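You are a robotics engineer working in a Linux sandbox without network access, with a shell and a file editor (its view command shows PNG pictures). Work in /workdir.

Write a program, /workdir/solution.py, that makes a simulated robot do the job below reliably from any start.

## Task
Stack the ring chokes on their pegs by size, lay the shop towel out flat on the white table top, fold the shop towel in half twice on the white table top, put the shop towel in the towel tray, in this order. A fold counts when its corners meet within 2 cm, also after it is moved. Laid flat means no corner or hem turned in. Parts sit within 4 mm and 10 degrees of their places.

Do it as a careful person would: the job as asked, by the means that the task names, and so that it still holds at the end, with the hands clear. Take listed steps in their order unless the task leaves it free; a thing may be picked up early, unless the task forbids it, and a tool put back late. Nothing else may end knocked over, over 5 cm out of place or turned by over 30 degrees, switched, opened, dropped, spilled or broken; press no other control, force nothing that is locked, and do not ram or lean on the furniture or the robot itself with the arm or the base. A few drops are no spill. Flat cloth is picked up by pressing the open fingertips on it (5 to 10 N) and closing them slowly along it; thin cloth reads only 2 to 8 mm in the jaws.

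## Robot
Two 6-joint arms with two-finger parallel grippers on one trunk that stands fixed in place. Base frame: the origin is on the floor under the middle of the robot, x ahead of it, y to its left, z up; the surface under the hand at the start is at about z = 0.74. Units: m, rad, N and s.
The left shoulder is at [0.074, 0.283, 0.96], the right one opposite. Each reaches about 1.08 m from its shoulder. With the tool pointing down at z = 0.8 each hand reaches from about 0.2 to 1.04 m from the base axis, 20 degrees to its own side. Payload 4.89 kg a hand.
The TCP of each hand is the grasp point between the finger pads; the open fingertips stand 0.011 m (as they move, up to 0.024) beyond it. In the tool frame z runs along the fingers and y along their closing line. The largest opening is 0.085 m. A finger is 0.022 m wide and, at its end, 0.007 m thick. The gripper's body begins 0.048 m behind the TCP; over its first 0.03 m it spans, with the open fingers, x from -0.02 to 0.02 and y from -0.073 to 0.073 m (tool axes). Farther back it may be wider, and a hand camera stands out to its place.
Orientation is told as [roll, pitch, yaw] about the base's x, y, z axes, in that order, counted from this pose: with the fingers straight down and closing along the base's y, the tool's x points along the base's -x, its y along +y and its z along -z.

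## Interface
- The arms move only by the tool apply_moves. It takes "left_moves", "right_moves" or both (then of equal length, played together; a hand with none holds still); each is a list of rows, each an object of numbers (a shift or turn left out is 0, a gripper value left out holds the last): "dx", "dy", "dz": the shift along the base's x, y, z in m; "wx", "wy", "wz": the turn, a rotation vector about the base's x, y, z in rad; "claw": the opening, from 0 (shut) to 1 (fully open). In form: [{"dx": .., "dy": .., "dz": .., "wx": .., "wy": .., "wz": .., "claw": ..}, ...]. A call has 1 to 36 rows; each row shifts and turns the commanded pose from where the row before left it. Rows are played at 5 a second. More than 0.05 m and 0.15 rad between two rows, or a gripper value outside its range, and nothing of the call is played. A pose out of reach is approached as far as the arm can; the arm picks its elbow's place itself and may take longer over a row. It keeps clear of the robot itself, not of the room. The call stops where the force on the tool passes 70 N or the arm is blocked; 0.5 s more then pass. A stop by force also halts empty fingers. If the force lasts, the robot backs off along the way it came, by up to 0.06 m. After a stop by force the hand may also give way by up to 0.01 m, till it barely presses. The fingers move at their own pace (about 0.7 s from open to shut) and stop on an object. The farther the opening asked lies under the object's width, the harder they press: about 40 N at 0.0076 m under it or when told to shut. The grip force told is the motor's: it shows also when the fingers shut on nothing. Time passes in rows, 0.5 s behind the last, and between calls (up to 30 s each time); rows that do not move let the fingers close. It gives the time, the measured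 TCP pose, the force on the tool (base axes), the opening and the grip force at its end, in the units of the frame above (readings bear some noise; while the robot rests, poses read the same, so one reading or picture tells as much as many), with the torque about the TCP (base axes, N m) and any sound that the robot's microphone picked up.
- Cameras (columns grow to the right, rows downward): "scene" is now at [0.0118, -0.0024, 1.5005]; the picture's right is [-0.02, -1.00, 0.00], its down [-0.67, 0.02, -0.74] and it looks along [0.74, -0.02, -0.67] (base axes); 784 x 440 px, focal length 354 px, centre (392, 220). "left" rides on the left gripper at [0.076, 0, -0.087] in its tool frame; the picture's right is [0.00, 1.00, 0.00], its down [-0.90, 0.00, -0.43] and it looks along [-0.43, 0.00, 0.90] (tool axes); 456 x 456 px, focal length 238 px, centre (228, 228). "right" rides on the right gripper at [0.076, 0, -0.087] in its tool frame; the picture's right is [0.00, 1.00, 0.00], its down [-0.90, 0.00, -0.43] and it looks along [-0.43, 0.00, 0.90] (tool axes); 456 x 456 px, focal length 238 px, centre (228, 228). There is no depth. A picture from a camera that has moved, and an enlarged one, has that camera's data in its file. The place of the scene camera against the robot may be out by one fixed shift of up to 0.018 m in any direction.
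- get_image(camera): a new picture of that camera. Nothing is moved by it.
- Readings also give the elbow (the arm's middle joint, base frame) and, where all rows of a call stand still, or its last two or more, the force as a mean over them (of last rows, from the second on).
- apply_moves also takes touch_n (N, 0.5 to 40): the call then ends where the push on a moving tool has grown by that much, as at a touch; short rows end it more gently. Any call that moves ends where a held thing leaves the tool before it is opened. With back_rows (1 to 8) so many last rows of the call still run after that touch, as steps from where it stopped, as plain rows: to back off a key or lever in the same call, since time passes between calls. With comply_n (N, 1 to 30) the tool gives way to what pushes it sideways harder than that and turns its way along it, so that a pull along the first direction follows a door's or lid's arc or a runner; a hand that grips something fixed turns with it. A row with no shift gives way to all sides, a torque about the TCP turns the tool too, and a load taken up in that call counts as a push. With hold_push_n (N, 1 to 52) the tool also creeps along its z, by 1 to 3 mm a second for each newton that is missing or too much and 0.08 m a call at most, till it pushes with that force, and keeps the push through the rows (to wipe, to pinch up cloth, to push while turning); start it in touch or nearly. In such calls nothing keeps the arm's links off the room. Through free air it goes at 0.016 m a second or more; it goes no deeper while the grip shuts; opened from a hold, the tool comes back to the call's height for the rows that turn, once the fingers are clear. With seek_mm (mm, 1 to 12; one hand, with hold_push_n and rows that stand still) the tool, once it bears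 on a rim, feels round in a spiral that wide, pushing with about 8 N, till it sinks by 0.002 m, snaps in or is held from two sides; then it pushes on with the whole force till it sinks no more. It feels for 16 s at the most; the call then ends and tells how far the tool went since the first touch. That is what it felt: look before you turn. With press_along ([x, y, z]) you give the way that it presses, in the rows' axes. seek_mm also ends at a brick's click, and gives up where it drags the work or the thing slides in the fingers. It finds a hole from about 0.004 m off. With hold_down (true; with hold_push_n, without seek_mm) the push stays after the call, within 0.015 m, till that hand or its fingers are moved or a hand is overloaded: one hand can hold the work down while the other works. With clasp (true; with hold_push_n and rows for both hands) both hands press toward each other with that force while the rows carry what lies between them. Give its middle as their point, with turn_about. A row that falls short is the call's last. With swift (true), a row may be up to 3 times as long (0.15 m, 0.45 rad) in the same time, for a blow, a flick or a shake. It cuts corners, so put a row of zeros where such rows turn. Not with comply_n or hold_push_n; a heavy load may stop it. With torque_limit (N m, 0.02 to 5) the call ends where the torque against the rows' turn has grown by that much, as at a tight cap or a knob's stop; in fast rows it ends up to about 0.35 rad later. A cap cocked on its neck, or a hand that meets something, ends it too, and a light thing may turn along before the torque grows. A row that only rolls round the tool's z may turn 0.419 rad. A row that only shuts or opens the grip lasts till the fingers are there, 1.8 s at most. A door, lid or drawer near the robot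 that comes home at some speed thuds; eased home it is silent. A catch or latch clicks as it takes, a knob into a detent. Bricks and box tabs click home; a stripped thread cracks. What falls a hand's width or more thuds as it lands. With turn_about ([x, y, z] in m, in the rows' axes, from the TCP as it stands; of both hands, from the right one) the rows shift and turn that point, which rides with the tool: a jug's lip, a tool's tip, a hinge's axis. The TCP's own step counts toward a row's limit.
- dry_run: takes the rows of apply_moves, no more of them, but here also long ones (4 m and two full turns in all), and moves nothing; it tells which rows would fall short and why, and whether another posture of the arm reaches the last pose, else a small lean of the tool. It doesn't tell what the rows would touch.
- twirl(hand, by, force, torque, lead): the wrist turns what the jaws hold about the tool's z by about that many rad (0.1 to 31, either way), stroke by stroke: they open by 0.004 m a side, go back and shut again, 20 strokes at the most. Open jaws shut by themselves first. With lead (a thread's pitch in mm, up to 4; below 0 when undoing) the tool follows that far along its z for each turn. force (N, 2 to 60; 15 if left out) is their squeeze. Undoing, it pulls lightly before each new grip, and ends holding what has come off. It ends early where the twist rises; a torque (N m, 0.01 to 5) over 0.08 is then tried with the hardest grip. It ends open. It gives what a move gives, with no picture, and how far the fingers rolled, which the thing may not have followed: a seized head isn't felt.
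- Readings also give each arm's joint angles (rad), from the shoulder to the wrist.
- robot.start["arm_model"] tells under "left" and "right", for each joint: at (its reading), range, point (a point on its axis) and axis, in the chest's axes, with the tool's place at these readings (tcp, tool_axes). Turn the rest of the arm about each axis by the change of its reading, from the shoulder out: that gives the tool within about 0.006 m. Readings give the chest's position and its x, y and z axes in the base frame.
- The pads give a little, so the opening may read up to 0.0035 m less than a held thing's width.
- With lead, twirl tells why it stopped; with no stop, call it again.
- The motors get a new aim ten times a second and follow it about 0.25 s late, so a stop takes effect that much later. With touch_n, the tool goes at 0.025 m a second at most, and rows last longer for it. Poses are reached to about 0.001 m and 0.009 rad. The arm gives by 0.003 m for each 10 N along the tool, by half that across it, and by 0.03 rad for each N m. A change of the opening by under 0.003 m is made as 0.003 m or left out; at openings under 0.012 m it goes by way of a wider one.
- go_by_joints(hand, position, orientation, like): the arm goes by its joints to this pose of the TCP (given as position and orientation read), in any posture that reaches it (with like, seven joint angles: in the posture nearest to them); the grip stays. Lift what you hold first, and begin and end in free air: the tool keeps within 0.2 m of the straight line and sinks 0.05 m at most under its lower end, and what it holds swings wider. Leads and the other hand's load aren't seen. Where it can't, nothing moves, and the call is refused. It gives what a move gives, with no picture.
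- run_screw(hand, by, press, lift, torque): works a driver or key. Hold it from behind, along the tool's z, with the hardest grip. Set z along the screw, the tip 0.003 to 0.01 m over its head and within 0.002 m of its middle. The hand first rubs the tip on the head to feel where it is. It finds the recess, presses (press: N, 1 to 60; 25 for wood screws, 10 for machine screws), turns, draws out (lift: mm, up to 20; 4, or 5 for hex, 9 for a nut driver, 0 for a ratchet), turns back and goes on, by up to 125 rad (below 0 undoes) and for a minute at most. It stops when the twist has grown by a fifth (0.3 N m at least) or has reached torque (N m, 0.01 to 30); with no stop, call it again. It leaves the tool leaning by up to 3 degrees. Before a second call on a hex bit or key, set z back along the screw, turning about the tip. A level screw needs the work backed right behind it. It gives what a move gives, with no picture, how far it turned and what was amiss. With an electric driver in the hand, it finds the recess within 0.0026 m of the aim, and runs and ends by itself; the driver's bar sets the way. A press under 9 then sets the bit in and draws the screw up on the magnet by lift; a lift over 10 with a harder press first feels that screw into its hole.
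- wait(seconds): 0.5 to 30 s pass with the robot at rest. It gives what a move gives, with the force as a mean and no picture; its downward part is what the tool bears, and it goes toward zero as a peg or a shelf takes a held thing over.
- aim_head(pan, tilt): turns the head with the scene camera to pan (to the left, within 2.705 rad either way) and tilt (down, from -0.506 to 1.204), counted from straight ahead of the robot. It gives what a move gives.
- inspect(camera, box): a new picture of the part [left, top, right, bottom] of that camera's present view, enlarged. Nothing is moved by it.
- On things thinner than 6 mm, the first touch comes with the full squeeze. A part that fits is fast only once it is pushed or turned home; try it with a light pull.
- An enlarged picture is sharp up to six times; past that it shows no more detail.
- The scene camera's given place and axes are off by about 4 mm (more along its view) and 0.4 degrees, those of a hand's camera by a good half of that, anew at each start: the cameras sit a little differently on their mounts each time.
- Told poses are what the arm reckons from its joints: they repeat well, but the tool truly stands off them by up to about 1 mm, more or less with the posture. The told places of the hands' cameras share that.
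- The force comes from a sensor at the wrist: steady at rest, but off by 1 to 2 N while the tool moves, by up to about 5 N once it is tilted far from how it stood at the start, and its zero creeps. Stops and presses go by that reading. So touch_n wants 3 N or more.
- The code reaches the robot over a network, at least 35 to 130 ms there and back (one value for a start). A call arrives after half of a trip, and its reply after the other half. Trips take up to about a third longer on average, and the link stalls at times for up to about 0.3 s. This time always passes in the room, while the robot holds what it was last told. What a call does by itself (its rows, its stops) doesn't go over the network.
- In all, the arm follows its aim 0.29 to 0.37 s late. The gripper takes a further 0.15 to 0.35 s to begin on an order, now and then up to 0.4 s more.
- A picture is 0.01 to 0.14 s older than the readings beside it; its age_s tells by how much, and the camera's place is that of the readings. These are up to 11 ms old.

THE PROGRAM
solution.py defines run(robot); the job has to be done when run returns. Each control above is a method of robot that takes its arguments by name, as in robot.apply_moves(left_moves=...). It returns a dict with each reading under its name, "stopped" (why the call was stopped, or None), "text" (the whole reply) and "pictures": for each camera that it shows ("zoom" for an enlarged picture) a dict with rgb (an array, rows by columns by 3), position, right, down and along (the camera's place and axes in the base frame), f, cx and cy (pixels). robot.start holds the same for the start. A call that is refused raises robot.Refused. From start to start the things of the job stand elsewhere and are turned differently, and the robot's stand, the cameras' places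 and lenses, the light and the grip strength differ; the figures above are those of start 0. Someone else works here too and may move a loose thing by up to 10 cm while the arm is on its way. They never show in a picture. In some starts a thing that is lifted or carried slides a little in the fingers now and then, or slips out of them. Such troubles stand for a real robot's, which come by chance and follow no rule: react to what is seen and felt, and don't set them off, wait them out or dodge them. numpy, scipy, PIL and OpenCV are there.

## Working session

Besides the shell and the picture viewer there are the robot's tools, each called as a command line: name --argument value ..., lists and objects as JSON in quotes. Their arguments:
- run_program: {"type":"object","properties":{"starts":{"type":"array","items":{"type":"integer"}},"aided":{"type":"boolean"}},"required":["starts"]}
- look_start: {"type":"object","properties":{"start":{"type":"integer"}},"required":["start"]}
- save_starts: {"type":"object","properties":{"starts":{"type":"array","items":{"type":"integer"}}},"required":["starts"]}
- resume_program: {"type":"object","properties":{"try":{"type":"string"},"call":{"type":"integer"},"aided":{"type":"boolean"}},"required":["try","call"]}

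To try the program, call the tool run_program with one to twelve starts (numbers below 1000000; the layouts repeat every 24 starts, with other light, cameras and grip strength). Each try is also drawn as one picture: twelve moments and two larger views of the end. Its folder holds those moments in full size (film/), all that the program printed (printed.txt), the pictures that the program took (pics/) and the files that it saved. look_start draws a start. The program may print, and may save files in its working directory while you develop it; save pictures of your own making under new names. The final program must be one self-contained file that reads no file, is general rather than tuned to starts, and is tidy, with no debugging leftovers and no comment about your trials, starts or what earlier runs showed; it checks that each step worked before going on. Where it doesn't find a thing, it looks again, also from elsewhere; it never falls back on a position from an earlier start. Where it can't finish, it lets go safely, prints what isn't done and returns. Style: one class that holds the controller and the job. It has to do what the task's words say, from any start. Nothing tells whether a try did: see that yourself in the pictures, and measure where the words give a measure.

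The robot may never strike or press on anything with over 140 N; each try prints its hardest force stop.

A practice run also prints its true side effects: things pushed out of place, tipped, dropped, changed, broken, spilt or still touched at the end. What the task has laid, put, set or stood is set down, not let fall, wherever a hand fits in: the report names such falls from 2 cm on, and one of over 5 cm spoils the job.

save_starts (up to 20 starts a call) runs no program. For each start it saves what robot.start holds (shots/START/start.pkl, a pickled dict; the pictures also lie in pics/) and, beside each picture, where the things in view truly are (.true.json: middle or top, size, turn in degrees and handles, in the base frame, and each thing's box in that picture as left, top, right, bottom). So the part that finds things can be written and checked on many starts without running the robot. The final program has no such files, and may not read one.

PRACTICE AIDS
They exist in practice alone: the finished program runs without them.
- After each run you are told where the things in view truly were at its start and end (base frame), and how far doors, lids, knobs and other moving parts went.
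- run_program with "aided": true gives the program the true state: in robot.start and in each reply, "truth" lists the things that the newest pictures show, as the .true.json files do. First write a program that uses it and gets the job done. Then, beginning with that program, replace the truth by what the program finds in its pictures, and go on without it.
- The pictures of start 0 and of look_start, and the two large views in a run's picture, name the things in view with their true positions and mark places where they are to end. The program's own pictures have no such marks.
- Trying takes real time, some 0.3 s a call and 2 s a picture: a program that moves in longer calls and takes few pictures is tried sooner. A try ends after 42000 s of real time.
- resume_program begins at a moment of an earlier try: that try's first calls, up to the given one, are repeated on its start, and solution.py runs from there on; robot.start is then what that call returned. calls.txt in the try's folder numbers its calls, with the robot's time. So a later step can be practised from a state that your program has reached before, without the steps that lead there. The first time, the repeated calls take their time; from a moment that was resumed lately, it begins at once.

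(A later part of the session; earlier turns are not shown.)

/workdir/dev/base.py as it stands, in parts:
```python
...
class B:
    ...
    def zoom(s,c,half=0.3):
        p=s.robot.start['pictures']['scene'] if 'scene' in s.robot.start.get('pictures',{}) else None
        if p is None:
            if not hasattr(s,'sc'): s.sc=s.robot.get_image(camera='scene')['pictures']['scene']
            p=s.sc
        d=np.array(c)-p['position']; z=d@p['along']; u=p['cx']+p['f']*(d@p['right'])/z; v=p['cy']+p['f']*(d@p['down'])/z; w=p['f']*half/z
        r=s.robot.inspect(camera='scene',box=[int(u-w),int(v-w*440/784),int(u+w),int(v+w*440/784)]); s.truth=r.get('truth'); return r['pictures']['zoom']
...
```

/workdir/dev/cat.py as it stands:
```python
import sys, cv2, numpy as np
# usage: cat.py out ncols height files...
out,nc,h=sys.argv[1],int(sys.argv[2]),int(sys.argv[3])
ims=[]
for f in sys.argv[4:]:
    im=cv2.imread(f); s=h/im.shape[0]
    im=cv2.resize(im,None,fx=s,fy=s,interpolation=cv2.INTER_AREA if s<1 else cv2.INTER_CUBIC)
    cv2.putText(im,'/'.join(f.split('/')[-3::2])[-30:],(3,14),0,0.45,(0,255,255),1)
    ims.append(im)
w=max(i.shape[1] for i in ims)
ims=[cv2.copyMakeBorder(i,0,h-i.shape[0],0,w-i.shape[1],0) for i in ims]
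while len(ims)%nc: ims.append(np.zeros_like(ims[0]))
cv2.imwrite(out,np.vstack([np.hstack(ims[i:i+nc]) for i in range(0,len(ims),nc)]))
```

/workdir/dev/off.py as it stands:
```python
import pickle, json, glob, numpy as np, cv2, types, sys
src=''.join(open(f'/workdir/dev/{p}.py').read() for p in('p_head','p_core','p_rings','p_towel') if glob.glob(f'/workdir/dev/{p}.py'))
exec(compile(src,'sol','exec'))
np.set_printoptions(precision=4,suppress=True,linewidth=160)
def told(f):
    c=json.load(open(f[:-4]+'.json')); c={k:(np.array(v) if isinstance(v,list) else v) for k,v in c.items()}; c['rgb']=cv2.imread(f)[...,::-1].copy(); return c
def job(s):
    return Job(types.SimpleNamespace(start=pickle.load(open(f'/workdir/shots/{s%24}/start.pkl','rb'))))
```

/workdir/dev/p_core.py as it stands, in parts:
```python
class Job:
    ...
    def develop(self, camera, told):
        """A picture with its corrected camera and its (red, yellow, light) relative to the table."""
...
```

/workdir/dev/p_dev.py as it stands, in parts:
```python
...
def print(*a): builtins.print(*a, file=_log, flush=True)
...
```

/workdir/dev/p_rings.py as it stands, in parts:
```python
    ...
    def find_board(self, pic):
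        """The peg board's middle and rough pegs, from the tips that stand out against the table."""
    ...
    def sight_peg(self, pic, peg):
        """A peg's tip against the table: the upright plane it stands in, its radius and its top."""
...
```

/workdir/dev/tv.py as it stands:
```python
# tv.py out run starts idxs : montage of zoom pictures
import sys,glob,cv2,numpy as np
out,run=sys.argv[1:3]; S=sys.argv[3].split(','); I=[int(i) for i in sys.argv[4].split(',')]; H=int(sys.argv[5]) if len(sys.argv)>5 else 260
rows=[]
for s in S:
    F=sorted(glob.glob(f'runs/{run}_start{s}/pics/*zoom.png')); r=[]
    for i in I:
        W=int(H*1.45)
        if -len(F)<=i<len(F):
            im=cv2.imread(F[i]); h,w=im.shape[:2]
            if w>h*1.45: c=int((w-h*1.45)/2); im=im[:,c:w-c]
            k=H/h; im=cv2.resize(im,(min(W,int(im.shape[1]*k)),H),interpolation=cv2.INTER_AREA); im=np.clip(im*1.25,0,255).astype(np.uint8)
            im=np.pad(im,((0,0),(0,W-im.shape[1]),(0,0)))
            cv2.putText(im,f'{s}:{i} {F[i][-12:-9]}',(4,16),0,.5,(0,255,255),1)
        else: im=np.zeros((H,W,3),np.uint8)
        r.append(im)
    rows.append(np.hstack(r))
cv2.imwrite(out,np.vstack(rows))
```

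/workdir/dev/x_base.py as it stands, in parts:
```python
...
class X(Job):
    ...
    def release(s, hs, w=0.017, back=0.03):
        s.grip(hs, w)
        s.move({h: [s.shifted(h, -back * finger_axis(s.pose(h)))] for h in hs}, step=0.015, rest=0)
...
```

```bash
cd /workdir; for s in 3 8 10 12 17; do echo "== $s"; grep -v "  down\|^hang\|^ opened\|real" runs/012_start$s/log.txt | cut -c1-125 | sed 's/bottom//; s/, /,/g'; done; for s in 6 16 15; do echo "== $s"; grep "shut\|!\|pass\|dh 6\|dh 3 toe 0" runs/012_start$s/log.txt | cut -c1-110| sed 's/bottom//; s/, /,/g'; done
```

```text
== 3
  shut lean[0.0,0.0] l: w7.2 g4 F8.3 tip[784,35,742] r: w2.9 g32 F7.3 tip[738,-192,742]
tuck tilt 0 dh -3 toe 0: Fy -0.40 0.60 w 2.5 2.9  [[14,198,-307],[-56,-168,-306]]
tuck tilt 0 dh 0 toe 0: Fy -2.00 1.10 w 2.5 2.9  [[15,200,-306],[-49,-172,-308]]
tuck tilt 0 dh 3 toe 0: Fy -4.10 3.50 w 2.5 2.9  [[10,204,-307],[-51,-173,-307]]
tuck tilt 0 dh 6 toe 0: Fy -7.60 7.20 w 2.5 2.9  [[13,207,-306],[-48,-174,-308]]
tuck tilt 40 dh 3 toe 0: Fy -3.50 5.60 w 2.5 2.9  [[38,200,-300],[-40,-175,-308]]
tuck tilt -20 dh 3 toe 0: Fy -4.30 4.70 w 2.5 2.9  [[-1,203,-310],[-46,-180,-309]]
tuck tilt 0 dh 3 toe 25: Fy -3.50 3.70 w 2.5 2.9  [[11,203,-313],[-41,-179,-309]]
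tuck tilt 0 dh 3 toe -25: Fy -4.90 5.20 w 2.5 2.9  [[-10,203,-306],[-40,-189,-309]]
tuck tilt 0 dh 3 toe 0: Fy -3.10 3.10 w 2.5 2.9  [[10,202,-310],[-41,-187,-309]]
passF t 82.1 open 0.93 top 0.767 [[951,114,741],[950,-315,766],[615,-343,741],[652,106,741]]
  shut lean[0.54,0.0] l: w0.0 g28 F6.6 tip[965,102,747] r: w1.5 g26 F7.6 tip[965,-303,742]
true tilt 0 dh -3 toe 0: Fy 0.00 -0.50 w 0.0 1.5  [[-127,34,-359],[177,-125,-356]]
true tilt 0 dh 0 toe 0: Fy -0.60 0.50 w 0.0 1.5  [[-127,34,-359],[177,-125,-356]]
true tilt 0 dh 3 toe 0: Fy -0.50 0.00 w 0.0 1.5  [[-127,34,-359],[177,-126,-356]]
true tilt 0 dh 6 toe 0: Fy -1.10 0.20 w 0.0 1.5  [[-127,34,-359],[175,-129,-356]]
true tilt 40 dh 3 toe 0: Fy 1.50 -0.10 w 0.0 1.5  [[-127,34,-359],[175,-129,-357]]
true tilt 40 dh 3 toe 25: Fy 1.60 0.60 w 0.0 1.5  [[-127,34,-359],[175,-129,-357]]
true tilt 40 dh 3 toe -25: Fy 1.80 -0.50 w 0.0 1.5  [[-127,34,-359],[175,-129,-357]]
true tilt -20 dh 3 toe 0: Fy -1.10 0.00 w 0.0 1.5  [[-127,34,-359],[175,-129,-357]]
true tilt 0 dh 3 toe 0: Fy -0.10 0.90 w 0.0 1.5  [[-127,34,-359],[175,-129,-357]]
  hangA l: w0.0 g28 F-0.4 tip[989,95,1090] r: w1.5 g26 F-0.9 tip[990,-344,1091]
passA t 133.0 open 0.39 top 0.809 [[1018,-228,744],[634,-349,757],[934,-393,745],[680,-214,741]]
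== 8
   ! 16 stopped in row 5 (left hand): the held thing left the tool; the commanded pose is now the measured one
  shut lean[0.0,0.0] l: w6.0 g3 F7.5 tip[708,-85,742] r: w1.6 g25 F6.7 tip[768,-312,740]
tuck tilt 0 dh -3 toe 0: Fy -0.50 0.20 w 2.3 1.6  [[-12,198,-326],[-25,-194,-311]]
tuck tilt 0 dh 0 toe 0: Fy -0.60 0.50 w 2.3 1.6  [[-8,204,-327],[-16,-195,-312]]
tuck tilt 0 dh 3 toe 0: Fy -1.50 2.10 w 2.3 1.6  [[-9,209,-326],[-14,-197,-313]]
tuck tilt 0 dh 6 toe 0: Fy -4.00 4.20 w 2.3 1.6  [[-13,209,-327],[-19,-196,-313]]
tuck tilt 40 dh 3 toe 0: Fy -3.10 3.30 w 2.3 1.6  [[4,214,-323],[-31,-195,-311]]
tuck tilt -20 dh 3 toe 0: Fy -1.30 1.30 w 2.3 1.6  [[-9,215,-327],[-14,-195,-317]]
tuck tilt 0 dh 3 toe 25: Fy -1.50 1.90 w 2.3 1.6  [[-7,212,-328],[-34,-190,-313]]
tuck tilt 0 dh 3 toe -25: Fy -2.20 2.80 w 2.3 1.6  [[-9,215,-326],[-22,-197,-313]]
tuck tilt 0 dh 3 toe 0: Fy -0.20 1.00 w 2.3 1.6  [[-7,214,-327],[-25,-196,-314]]
passF t 87.7 open 0.96 top 0.76 [[947,112,741],[951,-328,760],[610,-353,741],[606,86,741]]
  shut lean[0.45,0.0] l: w0.0 g15 F6.6 tip[962,100,746] r: w0.0 g14 F6.6 tip[964,-316,742]
true tilt 0 dh -3 toe 0: Fy 0.40 0.20 w 0.0 0.0  [[204,238,-359],[-134,-232,-359]]
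true tilt 0 dh 0 toe 0: Fy -0.30 0.80 w 0.0 0.0  [[204,238,-359],[-134,-232,-359]]
true tilt 0 dh 3 toe 0: Fy -0.10 0.50 w 0.0 0.0  [[204,238,-359],[-134,-232,-359]]
true tilt 0 dh 6 toe 0: Fy -0.10 0.60 w 0.0 0.0  [[204,238,-359],[-134,-232,-359]]
true tilt 40 dh 3 toe 0: Fy -0.80 2.10 w 0.0 0.0  [[204,238,-359],[-134,-232,-359]]
true tilt 40 dh 3 toe 25: Fy -1.50 2.00 w 0.0 0.0  [[204,238,-359],[-134,-232,-359]]
true tilt 40 dh 3 toe -25: Fy -0.90 1.80 w 0.0 0.0  [[204,238,-359],[-134,-232,-359]]
true tilt -20 dh 3 toe 0: Fy 0.00 -0.50 w 0.0 0.0  [[204,238,-359],[-134,-232,-359]]
true tilt 0 dh 3 toe 0: Fy 0.00 0.00 w 0.0 0.0  [[204,238,-359],[-134,-232,-359]]
  hangA l: w0.0 g14 F0.6 tip[990,94,1090] r: w0.0 g14 F-1.0 tip[989,-344,1090]
passA t 142.3 open 0.98 top 0.754 [[958,121,741],[977,-328,747],[626,-357,741],[607,82,741]]
== 10
   ! 11 stopped in row 8 (left hand): the held thing left the tool; the commanded pose is now the measured one
  shut lean[0.0,0.0] l: w8.1 g7 F7.0 tip[726,-36,742] r: w8.1 g4 F7.6 tip[732,-259,742]
tuck tilt 0 dh -3 toe 0: Fy -0.20 0.50 w 2.3 2.3  [[2,217,-309],[-40,-196,-325]]
tuck tilt 0 dh 0 toe 0: Fy -0.90 0.70 w 2.3 2.3  [[3,216,-310],[-35,-194,-325]]
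tuck tilt 0 dh 3 toe 0: Fy -2.00 1.70 w 2.3 2.3  [[2,219,-310],[-32,-195,-326]]
tuck tilt 0 dh 6 toe 0: Fy -6.60 5.50 w 2.3 2.3  [[0,220,-310],[-24,-194,-327]]
tuck tilt 40 dh 3 toe 0: Fy -2.70 2.60 w 2.3 2.3  [[8,222,-308],[-8,-199,-324]]
tuck tilt -20 dh 3 toe 0: Fy -2.00 1.20 w 2.3 2.3  [[2,222,-310],[-42,-187,-325]]
tuck tilt 0 dh 3 toe 25: Fy -3.20 3.00 w 2.3 2.3  [[2,220,-310],[-39,-181,-326]]
tuck tilt 0 dh 3 toe -25: Fy -4.20 4.40 w 2.3 2.3  [[-1,225,-310],[-18,-195,-327]]
tuck tilt 0 dh 3 toe 0: Fy -1.50 1.50 w 2.3 2.3  [[2,222,-310],[-32,-193,-327]]
passF t 78.9 open 0.86 top 0.774 [[888,83,763],[896,-327,749],[618,-349,741],[637,110,741]]
  shut lean[0.0,0.0] l: w3.1 g34 F7.6 tip[903,71,744] r: w8.8 g6 F6.7 tip[910,-315,742]
true tilt 0 dh -3 toe 0: Fy -15.80 15.50 w 2.9 2.9  [[-7,204,-317],[-9,-241,-304]]
true tilt 0 dh 0 toe 0: Fy -21.20 21.30 w 2.9 2.9  [[-10,203,-315],[-9,-241,-303]]
true tilt 0 dh 3 toe 0: Fy -28.10 27.80 w 2.9 2.9  [[-4,201,-313],[-8,-242,-303]]
true tilt 0 dh 6 toe 0: Fy -33.60 33.50 w 2.9 2.9  [[2,198,-311],[-9,-242,-303]]
true tilt 40 dh 3 toe 0: Fy -31.80 32.10 w 2.9 2.9  [[4,195,-312],[-4,-244,-302]]
true tilt 40 dh 3 toe 25: Fy -31.10 30.90 w 2.9 3.1  [[9,191,-308],[13,-235,-301]]
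true tilt 40 dh 3 toe -25: Fy -27.60 27.60 w 2.9 3.1  [[-1,194,-316],[-3,-254,-295]]
true tilt -20 dh 3 toe 0: Fy -23.30 23.40 w 2.9 2.9  [[-2,196,-312],[-10,-247,-302]]
true tilt 0 dh 3 toe 0: Fy -21.20 21.40 w 2.9 2.9  [[-1,198,-313],[-12,-245,-303]]
  hangA l: w2.9 g35 F-1.0 tip[989,93,1091] r: w2.9 g31 F-0.4 tip[991,-344,1090]
passA t 134.6 open 0.97 top 0.758 [[619,100,741],[588,-332,740],[926,-378,741],[952,77,745]]
== 12
  shut lean[0.0,0.0] l: w2.4 g44 F7.4 tip[646,-138,742] r: w2.4 g44 F6.7 tip[740,-353,742]
tuck tilt 0 dh -3 toe 0: Fy -0.60 0.20 w 2.4 2.4  [[14,198,-296],[-33,-160,-309]]
tuck tilt 0 dh 0 toe 0: Fy -2.30 2.80 w 2.4 2.4  [[29,198,-297],[-37,-160,-309]]
tuck tilt 0 dh 3 toe 0: Fy -4.80 5.80 w 2.4 2.4  [[18,205,-297],[-34,-163,-309]]
tuck tilt 0 dh 6 toe 0: Fy -8.90 8.20 w 2.4 2.4  [[19,205,-297],[-35,-166,-308]]
tuck tilt 40 dh 3 toe 0: Fy -5.30 5.90 w 2.4 2.4  [[18,207,-295],[-30,-174,-310]]
tuck tilt -20 dh 3 toe 0: Fy -3.60 5.00 w 2.4 2.4  [[20,204,-298],[-44,-172,-308]]
tuck tilt 0 dh 3 toe 25: Fy -4.30 4.40 w 2.4 2.4  [[23,207,-299],[-40,-166,-308]]
tuck tilt 0 dh 3 toe -25: Fy -5.20 5.60 w 2.4 2.4  [[14,207,-295],[-39,-183,-309]]
tuck tilt 0 dh 3 toe 0: Fy -3.20 3.80 w 2.4 2.4  [[20,209,-297],[-41,-178,-310]]
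passF t 80.1 open 0.89 top 0.78 [[956,99,780],[953,-329,756],[615,-330,741],[692,94,741]]
  shut lean[0.75,0.0] l: w0.0 g35 F6.4 tip[970,87,747] r: w0.0 g36 F6.6 tip[967,-316,742]
true tilt 0 dh -3 toe 0: Fy 0.30 -0.10 w 0.0 0.0  [[-68,219,-359],[-123,-218,-359]]
true tilt 0 dh 0 toe 0: Fy -0.20 0.30 w 0.0 0.0  [[-68,219,-359],[-123,-218,-359]]
true tilt 0 dh 3 toe 0: Fy 0.10 0.30 w 0.0 0.0  [[-68,219,-359],[-123,-218,-359]]
true tilt 0 dh 6 toe 0: Fy -0.20 0.20 w 0.0 0.0  [[-68,219,-359],[-123,-218,-359]]
true tilt 40 dh 3 toe 0: Fy 0.50 0.50 w 0.0 0.0  [[-68,219,-359],[-123,-218,-359]]
true tilt 40 dh 3 toe 25: Fy 1.00 0.00 w 0.0 0.0  [[-68,219,-359],[-123,-218,-359]]
true tilt 40 dh 3 toe -25: Fy 0.60 0.80 w 0.0 0.0  [[-68,219,-359],[-123,-218,-359]]
true tilt -20 dh 3 toe 0: Fy 0.50 0.60 w 0.0 0.0  [[-68,219,-359],[-123,-218,-359]]
true tilt 0 dh 3 toe 0: Fy -0.10 0.10 w 0.0 0.0  [[-68,219,-359],[-123,-218,-359]]
passF t 130.9 open 0.9 top 0.768 [[1017,83,754],[977,-330,749],[635,-331,741],[712,111,741]]
== 17
  shut lean[0.0,0.0] l: w2.5 g22 F8.0 tip[688,74,743] r: w2.0 g21 F7.2 tip[709,-160,740]
tuck tilt 0 dh -3 toe 0: Fy -0.20 -0.30 w 2.5 2.0  [[11,206,-307],[-1,-185,-310]]
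tuck tilt 0 dh 0 toe 0: Fy -0.80 0.50 w 2.5 2.0  [[12,206,-307],[-3,-185,-310]]
tuck tilt 0 dh 3 toe 0: Fy -1.80 1.90 w 2.5 2.0  [[14,207,-307],[-3,-187,-309]]
tuck tilt 0 dh 6 toe 0: Fy -4.10 3.90 w 2.5 2.0  [[15,208,-307],[1,-188,-310]]
tuck tilt 40 dh 3 toe 0: Fy -1.10 0.40 w 2.5 2.0  [[10,211,-304],[-21,-189,-307]]
tuck tilt -20 dh 3 toe 0: Fy -1.70 1.10 w 2.5 2.0  [[21,205,-307],[-35,-178,-309]]
tuck tilt 0 dh 3 toe 25: Fy -1.90 2.00 w 2.5 2.0  [[23,208,-308],[-18,-183,-311]]
tuck tilt 0 dh 3 toe -25: Fy -1.40 1.80 w 2.5 2.0  [[15,203,-304],[-8,-189,-309]]
tuck tilt 0 dh 3 toe 0: Fy -1.00 1.00 w 2.5 2.0  [[16,205,-307],[-17,-185,-310]]
passF t 89.8 open 0.92 top 0.771 [[939,166,741],[970,-282,757],[630,-302,741],[648,147,741]]
  lean outward
  shut lean[0.12,0.06] l: w0.0 g18 F6.9 tip[955,156,743] r: w8.4 g4 F6.0 tip[984,-270,742]
   ! 54 stopped in row 2 (right hand): the held thing left the tool; the commanded pose is now the measured one
true tilt 0 dh -3 toe 0: Fy -0.20 -0.10 w 0.0 0.0  [[195,243,-359],[-118,-236,-359]]
true tilt 0 dh 0 toe 0: Fy 0.20 0.10 w 0.0 0.0  [[195,243,-359],[-118,-236,-359]]
true tilt 0 dh 3 toe 0: Fy -0.30 0.30 w 0.0 0.0  [[195,243,-359],[-118,-236,-359]]
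true tilt 0 dh 6 toe 0: Fy -0.30 0.10 w 0.0 0.0  [[195,243,-359],[-118,-236,-359]]
true tilt 40 dh 3 toe 0: Fy 0.70 -1.70 w 0.0 0.0  [[195,243,-359],[-118,-236,-359]]
true tilt 40 dh 3 toe 25: Fy 1.00 -1.50 w 0.0 0.0  [[195,243,-359],[-118,-236,-359]]
true tilt 40 dh 3 toe -25: Fy 0.90 -1.70 w 0.0 0.0  [[195,243,-359],[-118,-236,-359]]
true tilt -20 dh 3 toe 0: Fy -0.10 0.10 w 0.0 0.0  [[195,243,-359],[-118,-236,-359]]
true tilt 0 dh 3 toe 0: Fy -0.10 -0.40 w 0.0 0.0  [[195,243,-359],[-118,-236,-359]]
passF t 147.1 open 0.95 top 0.767 [[958,169,741],[987,-281,753],[642,-311,741],[645,144,741]]
== 6
  shut lean[0.0,0.0] l: w6.6 g6 F7.3 tip[713,16,742] r: w1.6 g25 F5.4 tip[703,-220,740]
tuck tilt 0 dh 3 toe 0: Fy -1.20 1.20 w 2.3 1.6  [[4,217,-309],[0,-197,-312]]
tuck tilt 0 dh 6 toe 0: Fy -3.40 3.50 w 2.3 1.6  [[5,218,-310],[-3,-199,-312]]
tuck tilt 40 dh 3 toe 0: Fy -3.70 2.70 w 2.3 1.6  [[13,217,-307],[-3,-201,-308]]
tuck tilt -20 dh 3 toe 0: Fy -0.70 1.00 w 2.3 1.6  [[4,222,-309],[14,-196,-315]]
tuck tilt 0 dh 3 toe 0: Fy -0.60 0.80 w 2.3 1.6  [[6,220,-309],[1,-197,-313]]
passF t 91.8 open 0.95 top 0.771 [[922,97,763],[976,-327,758],[629,-346,741],[642,114,741]]
  shut lean[0.15,0.06] l: w2.3 g24 F6.8 tip[938,87,743] r: w0.0 g20 F7.5 tip[989,-314,741]
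true tilt 0 dh 3 toe 0: Fy -0.40 0.10 w 2.3 0.0  [[170,136,-358],[-99,-60,-353]]
true tilt 0 dh 6 toe 0: Fy 0.30 0.20 w 2.3 0.0  [[170,136,-358],[-99,-60,-353]]
true tilt 40 dh 3 toe 0: Fy -1.90 0.90 w 2.3 0.0  [[163,146,-359],[-99,-60,-352]]
true tilt -20 dh 3 toe 0: Fy 0.40 -0.90 w 2.3 0.0  [[160,163,-355],[-93,-55,-353]]
true tilt 0 dh 3 toe 0: Fy 0.00 0.00 w 2.3 0.0  [[160,163,-355],[-93,-55,-353]]
passA t 143.3 open 0.35 top 0.782 [[620,84,765],[1028,10,753],[715,-51,742],[937,115,771]]
== 16
  shut lean[0.0,0.0] l: w2.5 g39 F6.2 tip[678,-21,742] r: w7.6 g7 F7.6 tip[730,-250,742]
tuck tilt 0 dh 3 toe 0: Fy -3.00 3.30 w 2.5 2.5  [[-18,202,-298],[-34,-181,-310]]
tuck tilt 0 dh 6 toe 0: Fy -7.10 7.00 w 2.5 2.5  [[-13,202,-300],[-38,-180,-310]]
tuck tilt 40 dh 3 toe 0: Fy -6.50 2.60 w 2.5 2.5  [[15,203,-296],[-28,-180,-308]]
tuck tilt -20 dh 3 toe 0: Fy -3.60 3.20 w 2.5 2.5  [[-11,202,-301],[-38,-184,-310]]
tuck tilt 0 dh 3 toe 0: Fy -2.60 2.70 w 2.5 2.5  [[-14,201,-300],[-37,-180,-310]]
passF t 97.3 open 0.85 top 0.772 [[956,108,746],[929,-325,757],[628,-337,741],[660,80,741]]
  shut lean[0.18,0.0] l: w0.0 g34 F7.2 tip[970,95,742] r: w3.2 g38 F6.2 tip[944,-314,742]
   ! 56 stopped in row 6 (left hand): the held thing left the tool; the commanded pose is now the measured one
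true tilt 0 dh 3 toe 0: Fy 0.30 -0.70 w 0.0 3.2  [[-36,47,-359],[41,-84,-340]]
true tilt 0 dh 6 toe 0: Fy 0.10 -1.10 w 0.0 3.2  [[-36,47,-359],[41,-85,-339]]
true tilt 40 dh 3 toe 0: Fy -1.30 -2.10 w 0.0 3.2  [[-36,47,-359],[41,-85,-340]]
true tilt -20 dh 3 toe 0: Fy 0.90 -0.70 w 0.0 3.2  [[-38,38,-359],[40,-97,-344]]
true tilt 0 dh 3 toe 0: Fy 0.20 -0.20 w 0.0 3.2  [[-38,38,-359],[40,-96,-344]]
passF t 154.4 open 0.36 top 0.783 [[743,-285,746],[939,-343,766],[636,-387,766],[739,-117,741]]
== 15
  shut lean[0.0,0.0] l: w7.2 g4 F6.7 tip[669,-13,742] r: w7.6 g6 F5.7 tip[688,-246,742]
tuck tilt 0 dh 3 toe 0: Fy -4.60 5.10 w 3.2 2.9  [[12,204,-292],[-42,-187,-308]]
tuck tilt 0 dh 6 toe 0: Fy -7.30 7.70 w 3.2 2.9  [[12,207,-291],[-39,-185,-309]]
tuck tilt 40 dh 3 toe 0: Fy -5.60 4.60 w 2.9 2.9  [[17,204,-281],[-21,-185,-309]]
tuck tilt -20 dh 3 toe 0: Fy -2.80 3.90 w 2.9 2.9  [[20,205,-297],[-38,-190,-310]]
tuck tilt 0 dh 3 toe 0: Fy -1.10 3.00 w 2.9 2.9  [[20,205,-293],[-39,-186,-309]]
passF t 90.7 open 0.8 top 0.773 [[914,120,773],[898,-272,748],[614,-285,741],[688,123,741]]
  shut lean[0.03,0.0] l: w2.9 g30 F7.7 tip[928,107,742] r: w4.0 g10 F8.3 tip[913,-260,742]
   ! 55 stopped in row 9 (right hand): the held thing left the tool; the commanded pose is now the measured on
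true tilt 0 dh 3 toe 0: Fy 0.90 0.60 w 2.9 0.0  [[-36,213,-325],[-78,48,-359]]
true tilt 0 dh 6 toe 0: Fy 0.20 0.90 w 2.9 0.0  [[-35,214,-325],[-78,48,-359]]
true tilt 40 dh 3 toe 0: Fy -0.40 -0.70 w 2.9 0.0  [[-30,219,-331],[-78,48,-359]]
true tilt -20 dh 3 toe 0: Fy 1.00 0.00 w 2.4 0.0  [[-25,214,-325],[-71,61,-359]]
true tilt 0 dh 3 toe 0: Fy 0.80 0.00 w 2.4 0.0  [[-28,211,-325],[-71,61,-359]]
passF t 147.7 open 0.25 top 0.791 [[984,177,772],[637,125,741],[694,-26,741],[653,155,789]]
```

```bash
cd /workdir
python3 dev/tv.py dev/v.png 012 3,8,12,6,16,15 2,9,10 250; python3 dev/tv.py dev/v2.png 012 10,17 2,9,10 250; python3 - <<'E'
import cv2,numpy as np
a=cv2.imread('/workdir/dev/v.png');b=cv2.imread('/workdir/dev/v2.png');c=np.vstack([a,b]);h=c.shape[0]//2
cv2.imwrite('/workdir/dev/v.png',cv2.resize(np.hstack([c[:h],c[h:]]),None,fx=.8,fy=.8,interpolation=cv2.INTER_AREA))
E
```

```text
(no output)
```

View /workdir/dev/v.png

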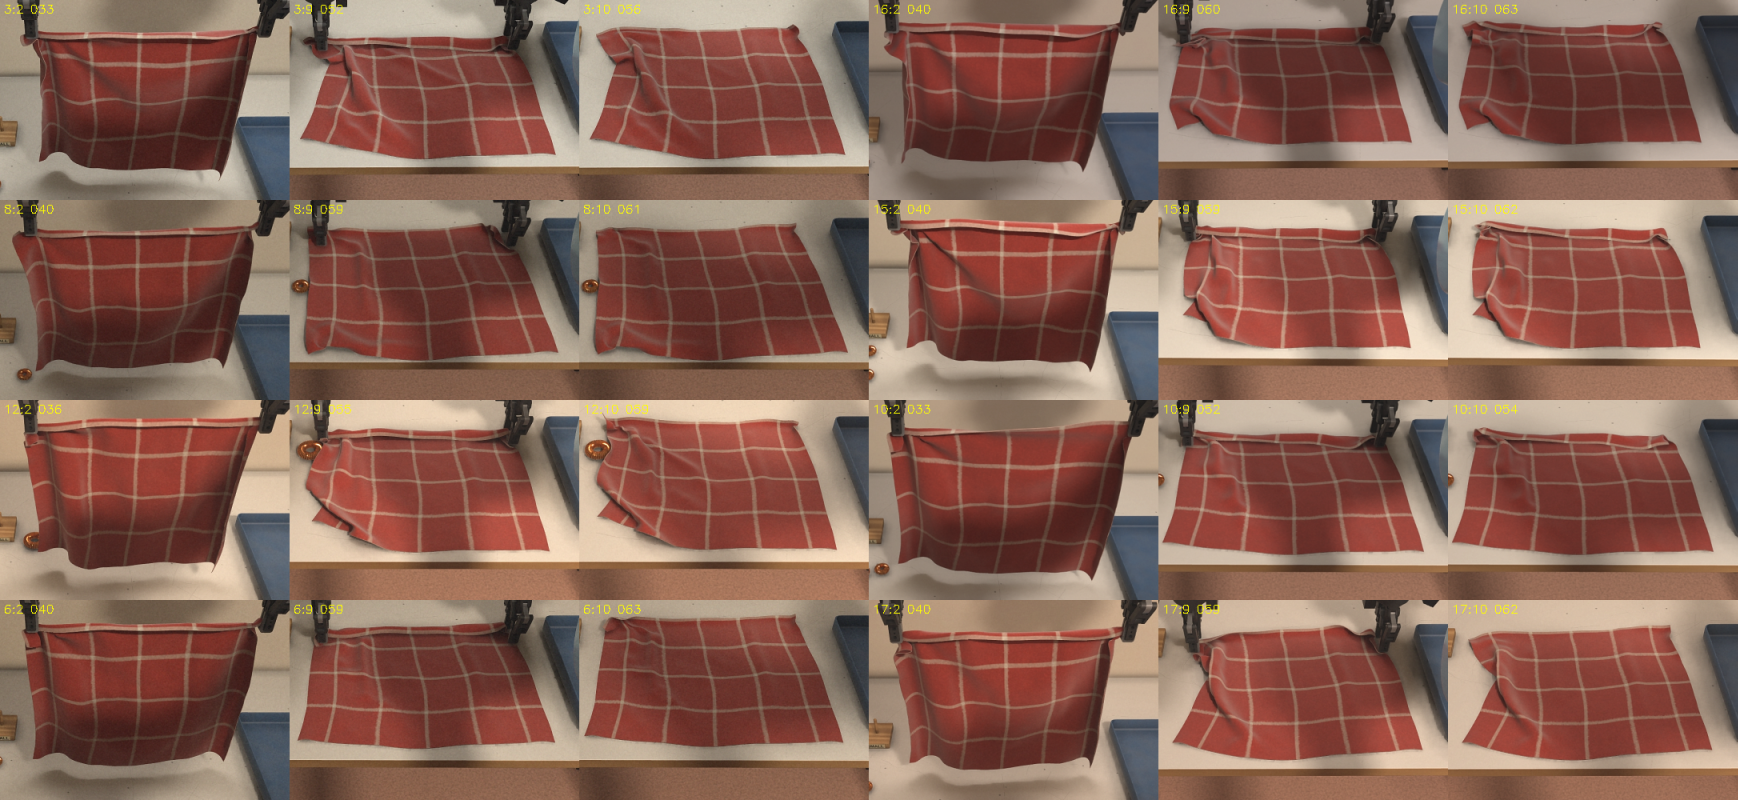

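```bash
cd /workdir && for d in runs/009_* runs/008_*; do echo "$d lifts $(grep -c '  width' $d/log.txt) lost $(grep -c LOST $d/log.txt) $(grep -n 'left the tool' $d/log.txt | cut -c1-32 | tr '\n' ';')"; done; grep -h -B1 "left the tool" runs/01[012]_*/log.txt | cut -c1-100 | grep -v "^--" | head -50; grep -n "" runs/012_start16/calls.txt | sed -n 52,60p | cut -c1-200
```

```text
runs/009_start1 lifts 11 lost 2 9:   ! 46 stopped in row 5 (left;52:   ! 159 stopped in row 7 (le;
runs/009_start15 lifts 0 lost 0 
runs/009_start18 lifts 9 lost 0 
runs/009_start23 lifts 8 lost 0 
runs/009_start31 lifts 11 lost 1 23:   ! 84 stopped in row 5 (lef;
runs/009_start4 lifts 10 lost 0 
runs/009_start50 lifts 9 lost 0 
runs/009_start53 lifts 10 lost 1 53:   ! 176 stopped in row 5 (le;
runs/008_start11 lifts 11 lost 1 14:   ! 56 stopped in row 5 (lef;
runs/008_start18 lifts 0 lost 0 
runs/008_start4 lifts 0 lost 0 
runs/008_start9 lifts 0 lost 0 
  shut l: w2.4 g32 F6.7 tip[912, 135, 741] r: w7.9 g4 F6.8 tip[909, -257, 741]
   ! 31 stopped in row 4 (right hand): the held thing left the tool; the commanded pose is now the m
  shut l: w8.4 g3 F7.2 tip[915, 114, 742] r: w8.4 g20 F6.4 tip[921, -250, 742]
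   ! 67 stopped in row 4 (left hand): the held thing left the tool; the commanded pose is now the me
   ! 16 stopped in row 5 (left hand): the held thing left the tool; the commanded pose is now the me
  shut l: w1.1 g34 F6.2 tip[925, 91, 742] r: w0.0 g23 F6.4 tip[925, -283, 743]
   ! 26 stopped in row 4 (right hand): the held thing left the tool; the commanded pose is now the m
  down l: w60.8 g3 F8.0 tip[926, 86, 737] r: w61.2 g2 F7.2 tip[935, -281, 736]
   ! 49 stopped in row 4 (left hand): the held thing left the tool; the commanded pose is now the me
  shut l: w2.3 g25 F7.0 tip[912, 86, 741] r: w0.0 g18 F6.9 tip[920, -327, 741]
   ! 31 stopped in row 4 (right hand): the held thing left the tool; the commanded pose is now the m
  down l: w40.6 g1 F6.2 tip[925, 93, 742] r: w41.0 g1 F8.3 tip[940, -324, 740]
   ! 42 stopped in row 5 (right hand): the held thing left the tool; the commanded pose is now the m
  shut lean[0.06, 0.0] l: w6.5 g3 F8.1 tip[926, 88, 742] r: w6.0 g4 F6.5 tip[930, -336, 741]
   ! 42 stopped in row 2 (left hand): the held thing left the tool; the commanded pose is now the me
  shut lean[0.06, 0.0] l: w0.0 g24 F6.6 tip[946, 133, 742] r: w2.4 g28 F6.6 tip[938, -295, 741]
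   ! 34 stopped in row 2 (left hand): the held thing left the tool; the commanded pose is now the me
  shut lean[0.0, 0.0] l: w2.1 g41 F7.1 tip[706, 97, 743] r: w7.2 g4 F6.6 tip[630, -288, 742]
   ! 47 stopped in row 2 (right hand): the held thing left the tool; the commanded pose is now the m
  shut lean[0.0, 0.0] l: w6.7 g4 F7.8 tip[939, 145, 743] r: w0.0 g11 F8.2 tip[939, -221, 742]
   ! 34 stopped in row 2 (left hand): the held thing left the tool; the commanded pose is now the me
  down l: w41.2 g2 F9.0 tip[633, 109, 741] r: w40.3 g2 F8.6 tip[639, -260, 740]
   ! 47 stopped in row 4 (right hand): the held thing left the tool; the commanded pose is now the m
  shut lean[0.0, 0.0] l: w2.5 g22 F6.4 tip[634, 104, 744] r: w8.7 g13 F7.6 tip[640, -257, 742]
   ! 49 stopped in row 2 (right hand): the held thing left the tool; the commanded pose is now the m
   ! 11 stopped in row 8 (left hand): the held thing left the tool; the commanded pose is now the me
  shut lean[0.03, 0.0] l: w2.9 g30 F7.7 tip[928, 107, 742] r: w4.0 g10 F8.3 tip[913, -260, 742]
   ! 55 stopped in row 9 (right hand): the held thing left the tool; the commanded pose is now the m
  shut lean[0.18, 0.0] l: w0.0 g34 F7.2 tip[970, 95, 742] r: w3.2 g38 F6.2 tip[944, -314, 742]
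   ! 56 stopped in row 6 (left hand): the held thing left the tool; the commanded pose is now the me
  shut lean[0.12, 0.06] l: w0.0 g18 F6.9 tip[955, 156, 743] r: w8.4 g4 F6.0 tip[984, -270, 742]
   ! 54 stopped in row 2 (right hand): the held thing left the tool; the commanded pose is now the m
   ! 16 stopped in row 5 (left hand): the held thing left the tool; the commanded pose is now the me
52:52 103.8 s apply_moves
53:53 112.0 s apply_moves
54:54 113.0 s apply_moves
55:55 114.2 s apply_moves
56:56 116.0 s apply_moves
57:57 118.4 s apply_moves
58:58 120.2 s apply_moves
59:59 120.3 s inspect
60:60 122.1 s apply_moves
```

```bash
cd /workdir && for s in 8 12 6 3 10; do echo "== $s"; tail -9 runs/011_start$s/log.txt | grep "^pass\|over\|fold1 t" | cut -c1-125| sed 's/, /,/g'; done; python3 - <<'E'
import cv2,glob,numpy as np
ims=[]
for s in (8,12):
  for k in (-2,-1):
    im=cv2.imread(sorted(glob.glob(f'/workdir/runs/011_start{s}/pics/*zoom.png'))[k]); h=im.shape[0]; ims.append(np.clip(im[int(h*.35):int(h*.92)]*1.3,0,255).astype(np.uint8))
print(im.shape)
cv2.imwrite('/workdir/dev/v.png',np.vstack([np.hstack(ims[:2]),np.hstack(ims[2:])]))
E
```

```text
== 8
passB t 93.6 open 0.99 top 0.756 [[612,119,741],[612,-341,741],[950,-349,741],[953,88,756]]
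  over l: w2.3 g21 F0.2 tip[641,106,756] r: w2.3 g25 F-0.7 tip[640,-327,755]
 over t 113.6 open 0.48 top 0.772 [[606,122,741],[628,-335,741],[641,-338,753],[634,107,768]]
fold1 t 119.1 open 0.52 top 0.756 [[605,123,741],[628,-334,741],[611,-328,751],[613,122,747]]
== 12
passB t 84.4 open 1.0 top 0.751 [[617,115,749],[612,-343,741],[956,-350,741],[940,100,742]]
  over l: w2.4 g44 F0.2 tip[646,103,757] r: w2.4 g44 F0.0 tip[641,-331,757]
 over t 105.0 open 0.47 top 0.77 [[629,133,749],[634,-324,741],[641,-341,757],[644,113,760]]
fold1 t 110.3 open 0.54 top 0.756 [[626,134,746],[633,-322,741],[610,-331,752],[605,118,741]]
== 6
passB t 161.2 open 0.97 top 0.756 [[615,102,743],[620,-346,743],[955,-350,741],[954,97,756]]
  over l: w2.3 g25 F-2.9 tip[645,90,756] r: w2.0 g25 F2.6 tip[650,-334,756]
 over t 182.2 open 0.48 top 0.764 [[621,103,742],[637,-345,743],[652,-342,756],[634,88,763]]
fold1 t 187.8 open 0.49 top 0.765 [[620,102,744],[634,-345,741],[653,-343,755],[648,94,765]]
== 3
passB t 143.7 open 0.91 top 0.763 [[643,118,741],[618,-325,751],[943,-351,741],[948,89,755]]
  over l: w2.9 g34 F0.1 tip[673,104,756] r: w2.1 g31 F-0.8 tip[648,-315,756]
 over t 164.7 open 0.48 top 0.771 [[610,126,741],[637,-324,753],[648,-320,756],[666,111,765]]
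fold1 t 170.0 open 0.49 top 0.76 [[610,126,741],[634,-324,751],[655,-322,750],[675,113,756]]
== 10
passB t 88.6 open 0.99 top 0.755 [[586,98,744],[613,-358,747],[941,-348,741],[937,100,747]]
  over l: w0.0 g23 F0.1 tip[617,87,757] r: w2.3 g35 F0.0 tip[643,-345,757]
 over t 108.8 open 0.65 top 0.777 [[620,102,741],[612,-353,745],[643,-357,758],[934,-38,757]]
fold1 t 114.1 open 0.65 top 0.778 [[620,102,741],[613,-353,745],[638,-359,754],[934,-37,757]]
(440, 784, 3)
```

View /workdir/dev/v.png

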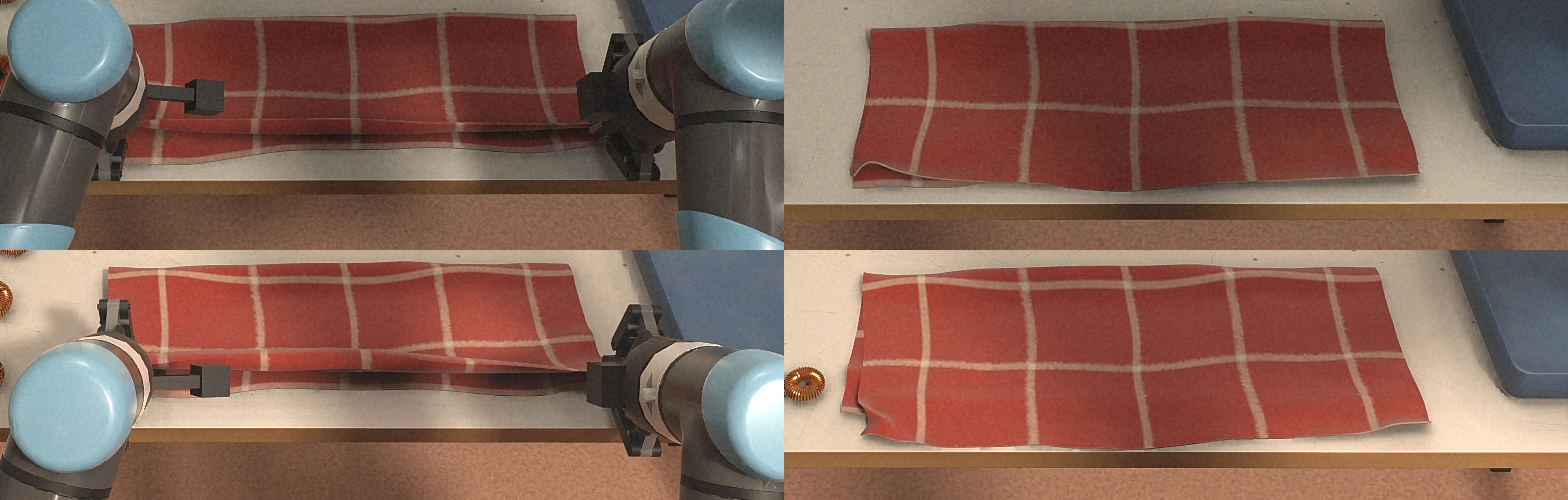

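```bash
cd /workdir
cat runs/009_start15/log.txt | cut -c1-400; cat > dev/t8.py <<'E'
from off import *
R='runs/009_start15'; j=job(15); j.table=np.array([[.6,-.72],[1.18,.56]])
F=sorted(glob.glob(R+'/pics/*zoom.png')); print([f[-12:-9] for f in F])
for f in F[:2]: j.develop('scene',told(f))
for f in F[2:6]: j.develop('left',told(f))
p=j.develop('scene',told(F[-8])); b,pegs=j.find_board(p); print(b,pegs)
pics=[j.develop('left',told(f)) for f in F[-7:]]
for peg in pegs:
    for pic in pics:
        s=j.sight_peg(pic,peg); print(None if s is None else (np.round(s.xy,4),round(s.radius,4),round(s.top,4)),end=' ')
    print()
E
python3 dev/t8.py; python3 dev/cat.py dev/v.png 4 330 $(ls runs/009_start15/pics/*zoom.png | tail -8)
```

```text
table [ 0.6   -0.712  1.192  0.576] 0.7406045036931744
{'left': array([-0.7,  1.3,  2.7,  1.3,  0.1,  1.1]), 'right': array([  0.5,   2.2,  -8.5, -10.5,  -0.5,   2.5]), 'scene': array([  9.6,   1.1, -13.3,   1. ,  -0.4,   7.6])} 47.6 126.26485848426819
[ 0.596 -0.732  1.192  0.568]
ERR the pegs could not be measured
end 73.3 193.5815999507904 39
['006', '011', '014', '016', '019', '021', '025', '028', '030', '032', '034', '037', '039', '042', '044', '047', '049']
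namespace(middle=array([0.9319, 0.3013]), across=array([ 0.9999, -0.0159]), half=array([0.0515, 0.1021])) [namespace(xy=array([0.9309, 0.2381]), radius=np.float64(0.0037814412479073903), count=0), namespace(xy=array([0.9319, 0.2984]), radius=np.float64(0.0061177773584937065), count=0), namespace(xy=array([0.933 , 0.3689]), radius=np.float64(0.009934923509956539), count=0)]
(array([0.9326, 0.2326]), np.float64(0.0041), np.float64(0.7886)) (array([0.9275, 0.2266]), np.float64(0.0039), np.float64(0.7943)) None (array([0.9241, 0.2269]), np.float64(0.0038), np.float64(0.7961)) (array([0.9308, 0.2288]), np.float64(0.004), np.float64(0.7915)) None (array([0.9202, 0.2305]), np.float64(0.0038), np.float64(0.7995)) 
(array([0.9315, 0.299 ]), np.float64(0.0062), np.float64(0.7993)) (array([0.932 , 0.2908]), np.float64(0.0062), np.float64(0.8005)) None (array([0.9291, 0.2884]), np.float64(0.006), np.float64(0.8022)) (array([0.9329, 0.2952]), np.float64(0.0062), np.float64(0.7998)) (array([0.9293, 0.301 ]), np.float64(0.0062), np.float64(0.7996)) None 
None (array([0.9333, 0.368 ]), np.float64(0.0101), np.float64(0.8056)) None None (array([0.9312, 0.3714]), np.float64(0.01), np.float64(0.8066)) None None 
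```

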